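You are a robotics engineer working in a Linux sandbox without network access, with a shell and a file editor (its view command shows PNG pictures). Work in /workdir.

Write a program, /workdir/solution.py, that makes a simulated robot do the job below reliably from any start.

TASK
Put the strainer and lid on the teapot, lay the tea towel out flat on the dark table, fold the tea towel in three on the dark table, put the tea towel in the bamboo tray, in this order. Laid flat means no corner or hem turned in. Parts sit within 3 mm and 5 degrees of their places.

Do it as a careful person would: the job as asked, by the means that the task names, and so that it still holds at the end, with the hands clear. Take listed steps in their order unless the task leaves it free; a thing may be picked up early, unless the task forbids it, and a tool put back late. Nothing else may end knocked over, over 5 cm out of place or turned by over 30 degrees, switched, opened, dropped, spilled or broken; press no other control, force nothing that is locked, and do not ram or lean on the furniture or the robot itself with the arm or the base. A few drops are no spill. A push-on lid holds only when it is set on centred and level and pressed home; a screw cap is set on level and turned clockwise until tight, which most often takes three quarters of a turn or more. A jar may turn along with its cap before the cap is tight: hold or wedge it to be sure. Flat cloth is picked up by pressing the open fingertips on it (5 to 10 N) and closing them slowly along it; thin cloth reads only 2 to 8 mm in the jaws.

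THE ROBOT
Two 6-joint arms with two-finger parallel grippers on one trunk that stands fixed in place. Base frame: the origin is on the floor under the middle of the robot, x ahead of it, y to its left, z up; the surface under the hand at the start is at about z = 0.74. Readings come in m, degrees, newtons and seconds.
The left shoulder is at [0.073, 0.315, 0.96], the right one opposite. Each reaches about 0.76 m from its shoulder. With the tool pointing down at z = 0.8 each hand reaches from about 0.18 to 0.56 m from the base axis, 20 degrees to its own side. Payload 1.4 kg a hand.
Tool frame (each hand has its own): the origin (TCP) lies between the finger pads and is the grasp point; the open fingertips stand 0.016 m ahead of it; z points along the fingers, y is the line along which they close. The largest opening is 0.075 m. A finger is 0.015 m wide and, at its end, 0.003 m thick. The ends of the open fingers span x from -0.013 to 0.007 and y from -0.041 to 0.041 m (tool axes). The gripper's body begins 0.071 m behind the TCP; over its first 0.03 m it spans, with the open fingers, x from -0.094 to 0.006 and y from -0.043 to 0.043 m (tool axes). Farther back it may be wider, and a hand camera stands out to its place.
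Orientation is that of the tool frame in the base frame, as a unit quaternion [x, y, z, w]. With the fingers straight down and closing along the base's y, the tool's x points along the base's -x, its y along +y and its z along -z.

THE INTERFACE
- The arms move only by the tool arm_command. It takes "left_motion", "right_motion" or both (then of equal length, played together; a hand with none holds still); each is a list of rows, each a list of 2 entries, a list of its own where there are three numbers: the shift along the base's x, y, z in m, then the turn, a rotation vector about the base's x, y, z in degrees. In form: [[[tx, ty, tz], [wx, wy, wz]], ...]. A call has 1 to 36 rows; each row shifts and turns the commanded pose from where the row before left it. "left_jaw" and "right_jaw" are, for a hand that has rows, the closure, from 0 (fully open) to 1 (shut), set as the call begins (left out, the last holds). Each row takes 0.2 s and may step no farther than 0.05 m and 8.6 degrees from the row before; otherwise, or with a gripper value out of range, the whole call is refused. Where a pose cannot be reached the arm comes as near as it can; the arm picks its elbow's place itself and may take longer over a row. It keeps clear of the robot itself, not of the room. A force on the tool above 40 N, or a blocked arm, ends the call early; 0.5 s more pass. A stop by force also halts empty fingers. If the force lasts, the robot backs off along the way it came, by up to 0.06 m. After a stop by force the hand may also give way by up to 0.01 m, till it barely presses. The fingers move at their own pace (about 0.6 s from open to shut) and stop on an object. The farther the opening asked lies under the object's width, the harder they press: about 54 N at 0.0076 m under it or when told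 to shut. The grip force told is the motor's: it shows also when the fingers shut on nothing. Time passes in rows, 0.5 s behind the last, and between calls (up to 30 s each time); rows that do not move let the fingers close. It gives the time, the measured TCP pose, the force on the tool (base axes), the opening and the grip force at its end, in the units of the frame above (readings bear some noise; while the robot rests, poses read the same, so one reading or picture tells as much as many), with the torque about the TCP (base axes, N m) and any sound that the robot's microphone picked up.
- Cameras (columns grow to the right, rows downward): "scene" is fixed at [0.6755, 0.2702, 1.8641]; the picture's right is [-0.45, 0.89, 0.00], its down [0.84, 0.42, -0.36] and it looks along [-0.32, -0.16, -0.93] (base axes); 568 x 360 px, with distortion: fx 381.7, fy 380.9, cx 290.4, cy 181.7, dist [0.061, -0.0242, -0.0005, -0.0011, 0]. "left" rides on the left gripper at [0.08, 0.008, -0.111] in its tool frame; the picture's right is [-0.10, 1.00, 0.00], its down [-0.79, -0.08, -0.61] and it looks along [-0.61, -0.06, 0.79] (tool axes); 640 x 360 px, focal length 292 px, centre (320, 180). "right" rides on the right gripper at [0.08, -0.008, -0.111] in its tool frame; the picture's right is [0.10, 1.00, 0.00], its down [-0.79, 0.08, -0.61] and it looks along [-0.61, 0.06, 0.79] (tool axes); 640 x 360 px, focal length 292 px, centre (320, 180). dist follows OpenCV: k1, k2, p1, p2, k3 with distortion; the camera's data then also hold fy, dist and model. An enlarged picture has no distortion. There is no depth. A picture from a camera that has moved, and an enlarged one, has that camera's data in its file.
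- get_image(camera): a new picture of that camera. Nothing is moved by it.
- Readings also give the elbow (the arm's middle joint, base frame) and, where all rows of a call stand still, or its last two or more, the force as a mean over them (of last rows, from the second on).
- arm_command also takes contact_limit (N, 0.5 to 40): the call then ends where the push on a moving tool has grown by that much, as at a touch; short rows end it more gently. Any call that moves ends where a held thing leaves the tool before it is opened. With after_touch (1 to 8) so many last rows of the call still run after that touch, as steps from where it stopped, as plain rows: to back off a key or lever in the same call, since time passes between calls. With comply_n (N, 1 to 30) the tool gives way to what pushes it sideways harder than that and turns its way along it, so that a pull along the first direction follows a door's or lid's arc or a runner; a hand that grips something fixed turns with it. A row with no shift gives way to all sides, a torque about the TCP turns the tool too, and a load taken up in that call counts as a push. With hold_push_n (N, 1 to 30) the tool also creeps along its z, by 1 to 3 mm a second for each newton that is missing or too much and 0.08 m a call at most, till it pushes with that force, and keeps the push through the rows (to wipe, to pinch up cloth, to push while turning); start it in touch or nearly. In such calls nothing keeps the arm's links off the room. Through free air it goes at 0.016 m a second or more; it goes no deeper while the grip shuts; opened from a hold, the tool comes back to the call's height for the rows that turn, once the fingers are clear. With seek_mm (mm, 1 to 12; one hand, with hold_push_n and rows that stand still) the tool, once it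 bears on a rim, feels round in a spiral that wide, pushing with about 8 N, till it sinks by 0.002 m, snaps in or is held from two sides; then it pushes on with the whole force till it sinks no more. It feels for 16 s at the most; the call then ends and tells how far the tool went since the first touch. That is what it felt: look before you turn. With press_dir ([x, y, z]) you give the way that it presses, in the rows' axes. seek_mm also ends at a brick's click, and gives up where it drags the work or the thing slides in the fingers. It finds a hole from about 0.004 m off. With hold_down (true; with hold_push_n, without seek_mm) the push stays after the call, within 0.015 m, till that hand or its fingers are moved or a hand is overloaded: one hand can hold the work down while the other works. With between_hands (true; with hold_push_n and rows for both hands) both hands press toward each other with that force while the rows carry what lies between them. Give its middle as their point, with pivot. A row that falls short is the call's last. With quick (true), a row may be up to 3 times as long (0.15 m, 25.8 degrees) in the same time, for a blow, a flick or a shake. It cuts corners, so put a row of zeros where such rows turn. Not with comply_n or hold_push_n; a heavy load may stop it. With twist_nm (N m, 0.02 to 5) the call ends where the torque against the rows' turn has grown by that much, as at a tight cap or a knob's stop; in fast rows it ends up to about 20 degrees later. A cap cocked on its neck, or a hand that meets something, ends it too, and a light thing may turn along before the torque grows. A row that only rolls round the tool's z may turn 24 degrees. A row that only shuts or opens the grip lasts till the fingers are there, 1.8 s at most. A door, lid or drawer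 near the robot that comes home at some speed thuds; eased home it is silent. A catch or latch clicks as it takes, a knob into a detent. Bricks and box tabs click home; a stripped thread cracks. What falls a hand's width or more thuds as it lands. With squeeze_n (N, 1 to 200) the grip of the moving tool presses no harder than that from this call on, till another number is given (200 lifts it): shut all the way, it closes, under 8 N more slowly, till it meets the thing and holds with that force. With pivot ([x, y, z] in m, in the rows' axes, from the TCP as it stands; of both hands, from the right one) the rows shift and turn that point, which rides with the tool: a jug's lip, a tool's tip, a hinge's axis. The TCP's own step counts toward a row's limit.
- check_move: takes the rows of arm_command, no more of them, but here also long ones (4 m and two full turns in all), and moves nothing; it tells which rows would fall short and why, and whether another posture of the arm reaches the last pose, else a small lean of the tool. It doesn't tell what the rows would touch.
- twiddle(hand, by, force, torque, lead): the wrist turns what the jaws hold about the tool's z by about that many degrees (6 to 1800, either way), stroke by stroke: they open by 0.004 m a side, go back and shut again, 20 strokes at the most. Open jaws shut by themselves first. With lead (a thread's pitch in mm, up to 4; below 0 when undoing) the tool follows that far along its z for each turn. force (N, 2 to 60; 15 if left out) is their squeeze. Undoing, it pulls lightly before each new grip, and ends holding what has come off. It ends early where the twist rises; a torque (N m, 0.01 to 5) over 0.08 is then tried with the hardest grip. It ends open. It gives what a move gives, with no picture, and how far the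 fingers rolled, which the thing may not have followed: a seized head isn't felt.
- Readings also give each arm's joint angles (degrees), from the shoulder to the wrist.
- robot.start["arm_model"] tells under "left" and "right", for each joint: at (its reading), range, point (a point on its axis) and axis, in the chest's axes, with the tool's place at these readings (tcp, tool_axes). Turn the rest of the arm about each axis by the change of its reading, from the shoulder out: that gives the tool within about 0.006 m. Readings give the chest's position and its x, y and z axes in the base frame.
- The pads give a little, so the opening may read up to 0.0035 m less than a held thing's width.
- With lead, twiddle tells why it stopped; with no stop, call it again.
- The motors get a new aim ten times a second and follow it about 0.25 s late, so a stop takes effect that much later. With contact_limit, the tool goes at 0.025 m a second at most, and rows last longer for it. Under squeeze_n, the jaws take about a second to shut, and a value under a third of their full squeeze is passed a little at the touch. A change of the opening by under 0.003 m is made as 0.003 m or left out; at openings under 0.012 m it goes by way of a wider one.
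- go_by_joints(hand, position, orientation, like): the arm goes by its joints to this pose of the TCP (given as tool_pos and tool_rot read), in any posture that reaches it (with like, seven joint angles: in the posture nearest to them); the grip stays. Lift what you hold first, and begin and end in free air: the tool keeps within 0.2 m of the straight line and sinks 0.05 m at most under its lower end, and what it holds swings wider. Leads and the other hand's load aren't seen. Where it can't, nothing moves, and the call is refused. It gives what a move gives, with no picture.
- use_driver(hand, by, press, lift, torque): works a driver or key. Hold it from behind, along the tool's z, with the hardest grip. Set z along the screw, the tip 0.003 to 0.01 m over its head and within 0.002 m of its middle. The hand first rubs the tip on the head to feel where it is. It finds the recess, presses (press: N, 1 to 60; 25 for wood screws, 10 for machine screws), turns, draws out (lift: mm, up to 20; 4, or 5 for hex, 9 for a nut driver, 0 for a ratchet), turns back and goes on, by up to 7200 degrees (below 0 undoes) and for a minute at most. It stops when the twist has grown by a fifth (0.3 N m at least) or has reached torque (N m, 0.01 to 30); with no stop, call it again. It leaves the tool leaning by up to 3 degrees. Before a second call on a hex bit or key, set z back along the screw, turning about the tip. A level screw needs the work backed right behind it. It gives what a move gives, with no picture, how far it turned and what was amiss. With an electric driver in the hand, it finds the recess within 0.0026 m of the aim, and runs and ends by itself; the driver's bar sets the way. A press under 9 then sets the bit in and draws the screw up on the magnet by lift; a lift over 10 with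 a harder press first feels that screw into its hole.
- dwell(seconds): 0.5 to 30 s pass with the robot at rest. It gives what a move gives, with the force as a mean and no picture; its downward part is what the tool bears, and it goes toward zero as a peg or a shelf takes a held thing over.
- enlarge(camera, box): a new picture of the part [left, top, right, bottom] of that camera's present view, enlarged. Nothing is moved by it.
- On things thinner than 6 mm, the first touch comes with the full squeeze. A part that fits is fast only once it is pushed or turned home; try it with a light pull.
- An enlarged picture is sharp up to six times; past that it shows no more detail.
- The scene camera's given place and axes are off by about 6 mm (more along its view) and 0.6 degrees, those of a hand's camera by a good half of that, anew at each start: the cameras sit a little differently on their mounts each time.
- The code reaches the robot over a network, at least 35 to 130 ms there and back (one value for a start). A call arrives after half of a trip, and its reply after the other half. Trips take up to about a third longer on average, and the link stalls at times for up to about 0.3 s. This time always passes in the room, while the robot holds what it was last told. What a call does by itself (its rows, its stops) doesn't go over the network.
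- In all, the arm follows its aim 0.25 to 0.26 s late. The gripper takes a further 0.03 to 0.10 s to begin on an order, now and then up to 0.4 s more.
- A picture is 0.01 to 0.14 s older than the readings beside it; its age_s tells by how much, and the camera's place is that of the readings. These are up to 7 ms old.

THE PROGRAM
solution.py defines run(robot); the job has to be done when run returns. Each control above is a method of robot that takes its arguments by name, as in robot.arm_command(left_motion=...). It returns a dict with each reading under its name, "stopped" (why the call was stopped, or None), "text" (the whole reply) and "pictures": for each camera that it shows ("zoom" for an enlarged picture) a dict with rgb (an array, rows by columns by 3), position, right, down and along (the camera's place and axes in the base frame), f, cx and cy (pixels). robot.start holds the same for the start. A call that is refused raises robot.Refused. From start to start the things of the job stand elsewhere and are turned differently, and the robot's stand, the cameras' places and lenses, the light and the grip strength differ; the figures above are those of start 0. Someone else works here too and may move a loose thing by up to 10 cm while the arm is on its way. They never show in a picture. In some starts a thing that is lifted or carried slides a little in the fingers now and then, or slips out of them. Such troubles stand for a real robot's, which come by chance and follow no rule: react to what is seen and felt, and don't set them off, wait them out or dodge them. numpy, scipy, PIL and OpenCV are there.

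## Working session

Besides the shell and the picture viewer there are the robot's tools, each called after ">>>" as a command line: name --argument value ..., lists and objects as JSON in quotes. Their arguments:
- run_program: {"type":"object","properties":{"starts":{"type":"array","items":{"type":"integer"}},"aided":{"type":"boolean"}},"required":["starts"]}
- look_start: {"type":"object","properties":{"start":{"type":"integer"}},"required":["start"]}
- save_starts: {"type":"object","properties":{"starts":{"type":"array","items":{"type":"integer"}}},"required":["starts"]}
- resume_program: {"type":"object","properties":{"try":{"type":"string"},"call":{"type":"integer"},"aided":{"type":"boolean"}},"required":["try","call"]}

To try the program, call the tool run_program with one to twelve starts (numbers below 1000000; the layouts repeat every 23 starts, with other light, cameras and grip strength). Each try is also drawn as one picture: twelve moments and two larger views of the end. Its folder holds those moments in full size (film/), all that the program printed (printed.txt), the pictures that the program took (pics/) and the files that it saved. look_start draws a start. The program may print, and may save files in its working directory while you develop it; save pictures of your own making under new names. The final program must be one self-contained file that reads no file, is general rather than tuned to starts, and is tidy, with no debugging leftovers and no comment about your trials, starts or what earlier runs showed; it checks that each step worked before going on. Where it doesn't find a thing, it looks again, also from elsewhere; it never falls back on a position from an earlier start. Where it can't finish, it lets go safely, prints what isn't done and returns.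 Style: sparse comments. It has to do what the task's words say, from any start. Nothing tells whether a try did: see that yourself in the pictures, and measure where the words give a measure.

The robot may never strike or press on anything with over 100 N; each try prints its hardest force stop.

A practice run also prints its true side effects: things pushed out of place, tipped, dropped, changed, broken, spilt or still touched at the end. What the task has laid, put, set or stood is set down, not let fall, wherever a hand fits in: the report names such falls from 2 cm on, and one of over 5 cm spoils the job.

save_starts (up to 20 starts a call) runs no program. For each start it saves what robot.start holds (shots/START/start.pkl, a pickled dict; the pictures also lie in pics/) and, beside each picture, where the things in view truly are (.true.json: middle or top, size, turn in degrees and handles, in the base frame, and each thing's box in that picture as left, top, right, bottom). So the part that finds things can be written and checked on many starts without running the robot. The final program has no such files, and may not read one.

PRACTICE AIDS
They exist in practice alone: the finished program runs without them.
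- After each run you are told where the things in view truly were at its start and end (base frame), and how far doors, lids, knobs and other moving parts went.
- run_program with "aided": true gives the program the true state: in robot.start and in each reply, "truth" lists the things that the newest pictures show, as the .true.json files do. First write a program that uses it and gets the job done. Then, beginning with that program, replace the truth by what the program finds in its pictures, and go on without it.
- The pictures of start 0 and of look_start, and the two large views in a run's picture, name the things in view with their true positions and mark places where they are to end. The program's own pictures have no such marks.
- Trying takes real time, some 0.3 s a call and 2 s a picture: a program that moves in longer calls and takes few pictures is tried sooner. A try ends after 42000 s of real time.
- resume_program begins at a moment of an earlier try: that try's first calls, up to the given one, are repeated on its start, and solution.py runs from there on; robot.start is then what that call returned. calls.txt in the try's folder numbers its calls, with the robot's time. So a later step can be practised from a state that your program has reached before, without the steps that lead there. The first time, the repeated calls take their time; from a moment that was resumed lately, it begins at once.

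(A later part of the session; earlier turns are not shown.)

View /workdir/tmp/m.png

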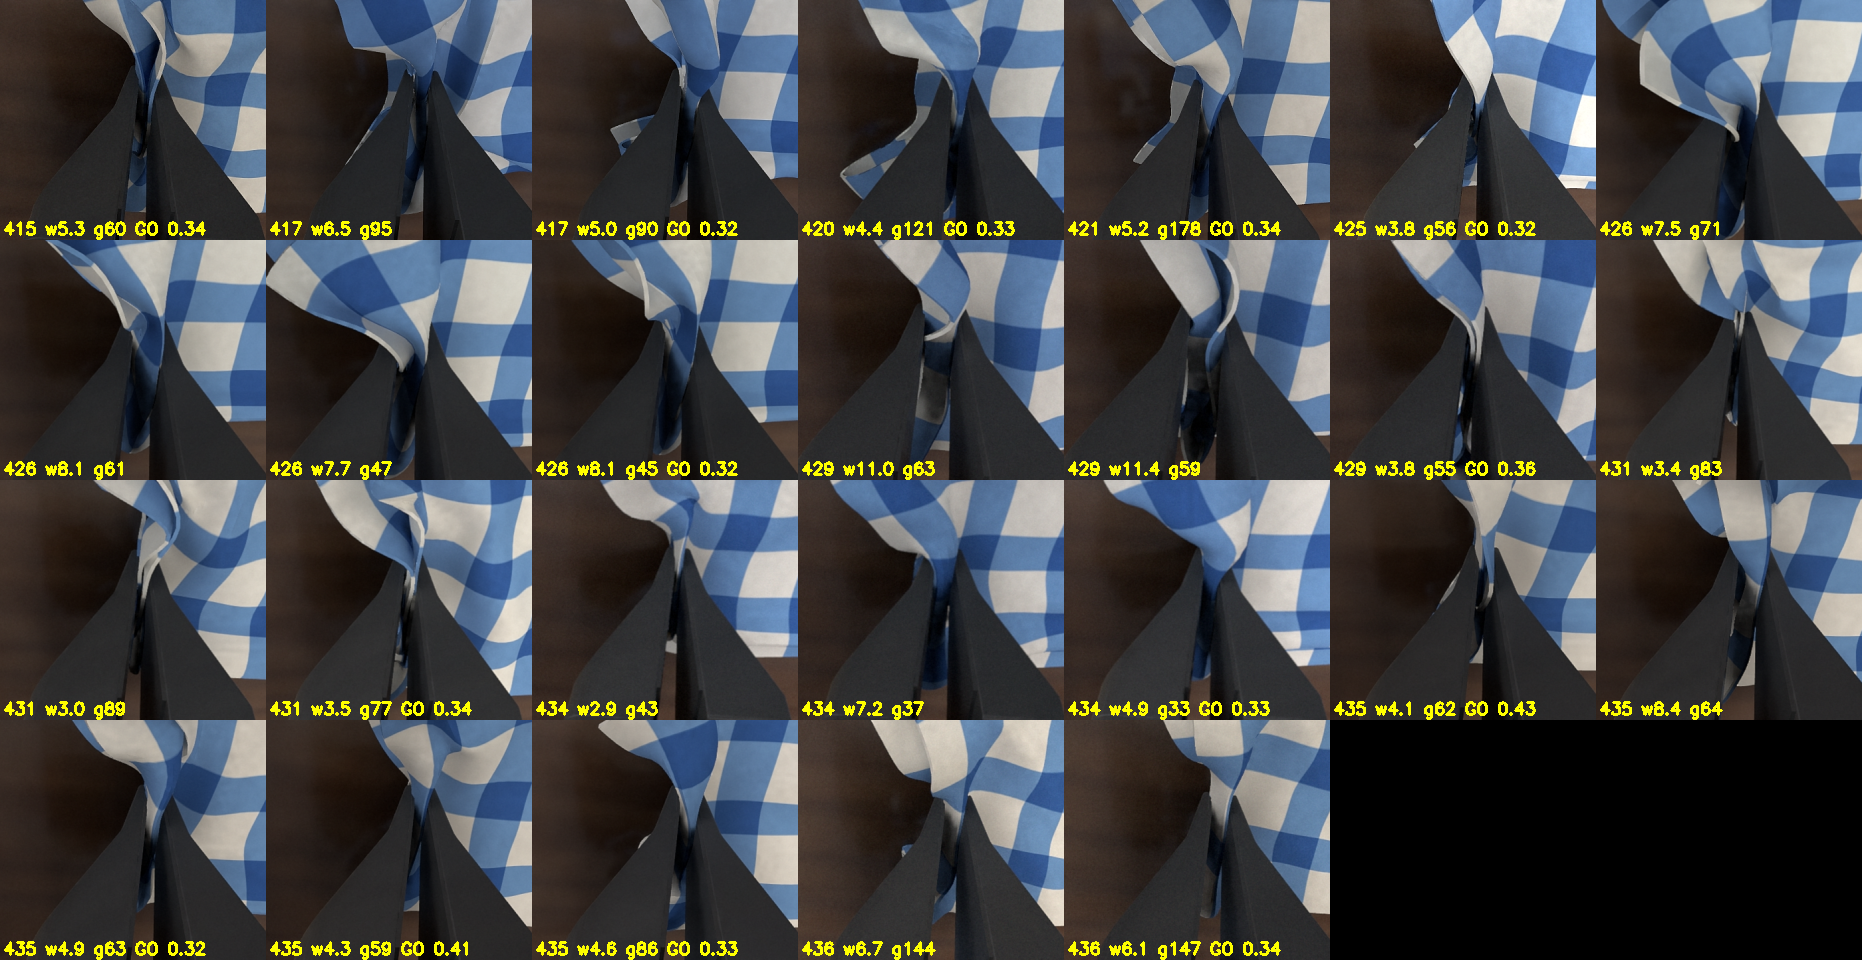

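```bash
cd /workdir; ls; ls src; wc -l src/*; ls runs | tail -3; cat build.py
```

```text
build.py
dev.py
ed.py
exp
lg.sh
mont.py
pics
runs
sheet.py
shots
solution.py
src
start0
t1.py
t10.py
t100.py
t101.py
t102.py
t103.py
t104.py
t105.py
t106.py
t107.py
t108.py
t109.py
t11.py
t110.py
t111.py
t112.py
t113.py
t114.py
t115.py
t116.py
t117.py
t118.py
t119.py
t12.py
t13.py
t14.py
t15.py
t16.py
t17.py
t18.py
t19.py
t2.py
t20.py
t21.py
t22.py
t23.py
t24.py
t25.py
t26.py
t27.py
t28.py
t29.py
t3.py
t30.py
t31.py
t32.py
t33.py
t34.py
t35.py
t36.py
t37.py
t38.py
t39.py
t4.py
t40.py
t41.py
t42.py
t43.py
t44.py
t45.py
t46.py
t47.py
t48.py
t49.py
t5.py
t50.py
t51.py
t52.py
t53.py
t54.py
t55.py
t56.py
t57.py
t58.py
t59.py
t6.py
t60.py
t61.py
t62.py
t63.py
t64.py
t65.py
t66.py
t67.py
t68.py
t69.py
t7.py
t70.py
t71.py
t72.py
t73.py
t74.py
t75.py
t76.py
t77.py
t78.py
t79.py
t8.py
t80.py
t81.py
t82.py
t83.py
t84.py
t85.py
t86.py
t87.py
t88.py
t89.py
t9.py
t90.py
t91.py
t92.py
t93.py
t94.py
t95.py
t96.py
t97.py
t98.py
t99.py
t_ik.py
tags.py
tmp
a_base.py
b_see.py
c_rig.py
d_room.py
e_round.py
e_shape.py
f_teapot.py
f_towel.py
z_run.py
   211 src/a_base.py
   208 src/b_see.py
   190 src/c_rig.py
   227 src/d_room.py
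   135 src/e_round.py
   185 src/e_shape.py
   327 src/f_teapot.py
   546 src/f_towel.py
    31 src/z_run.py
  2060 total
070_start436
072_start418
073_start418
import sys,glob
files=sorted(glob.glob('src/*.py'))+(['exp/_dev.py']+sys.argv[1:] if len(sys.argv)>1 else [])
open('solution.py','w').write(''.join(open(f).read() for f in files))
compile(open('solution.py').read(),'solution.py','exec')
```

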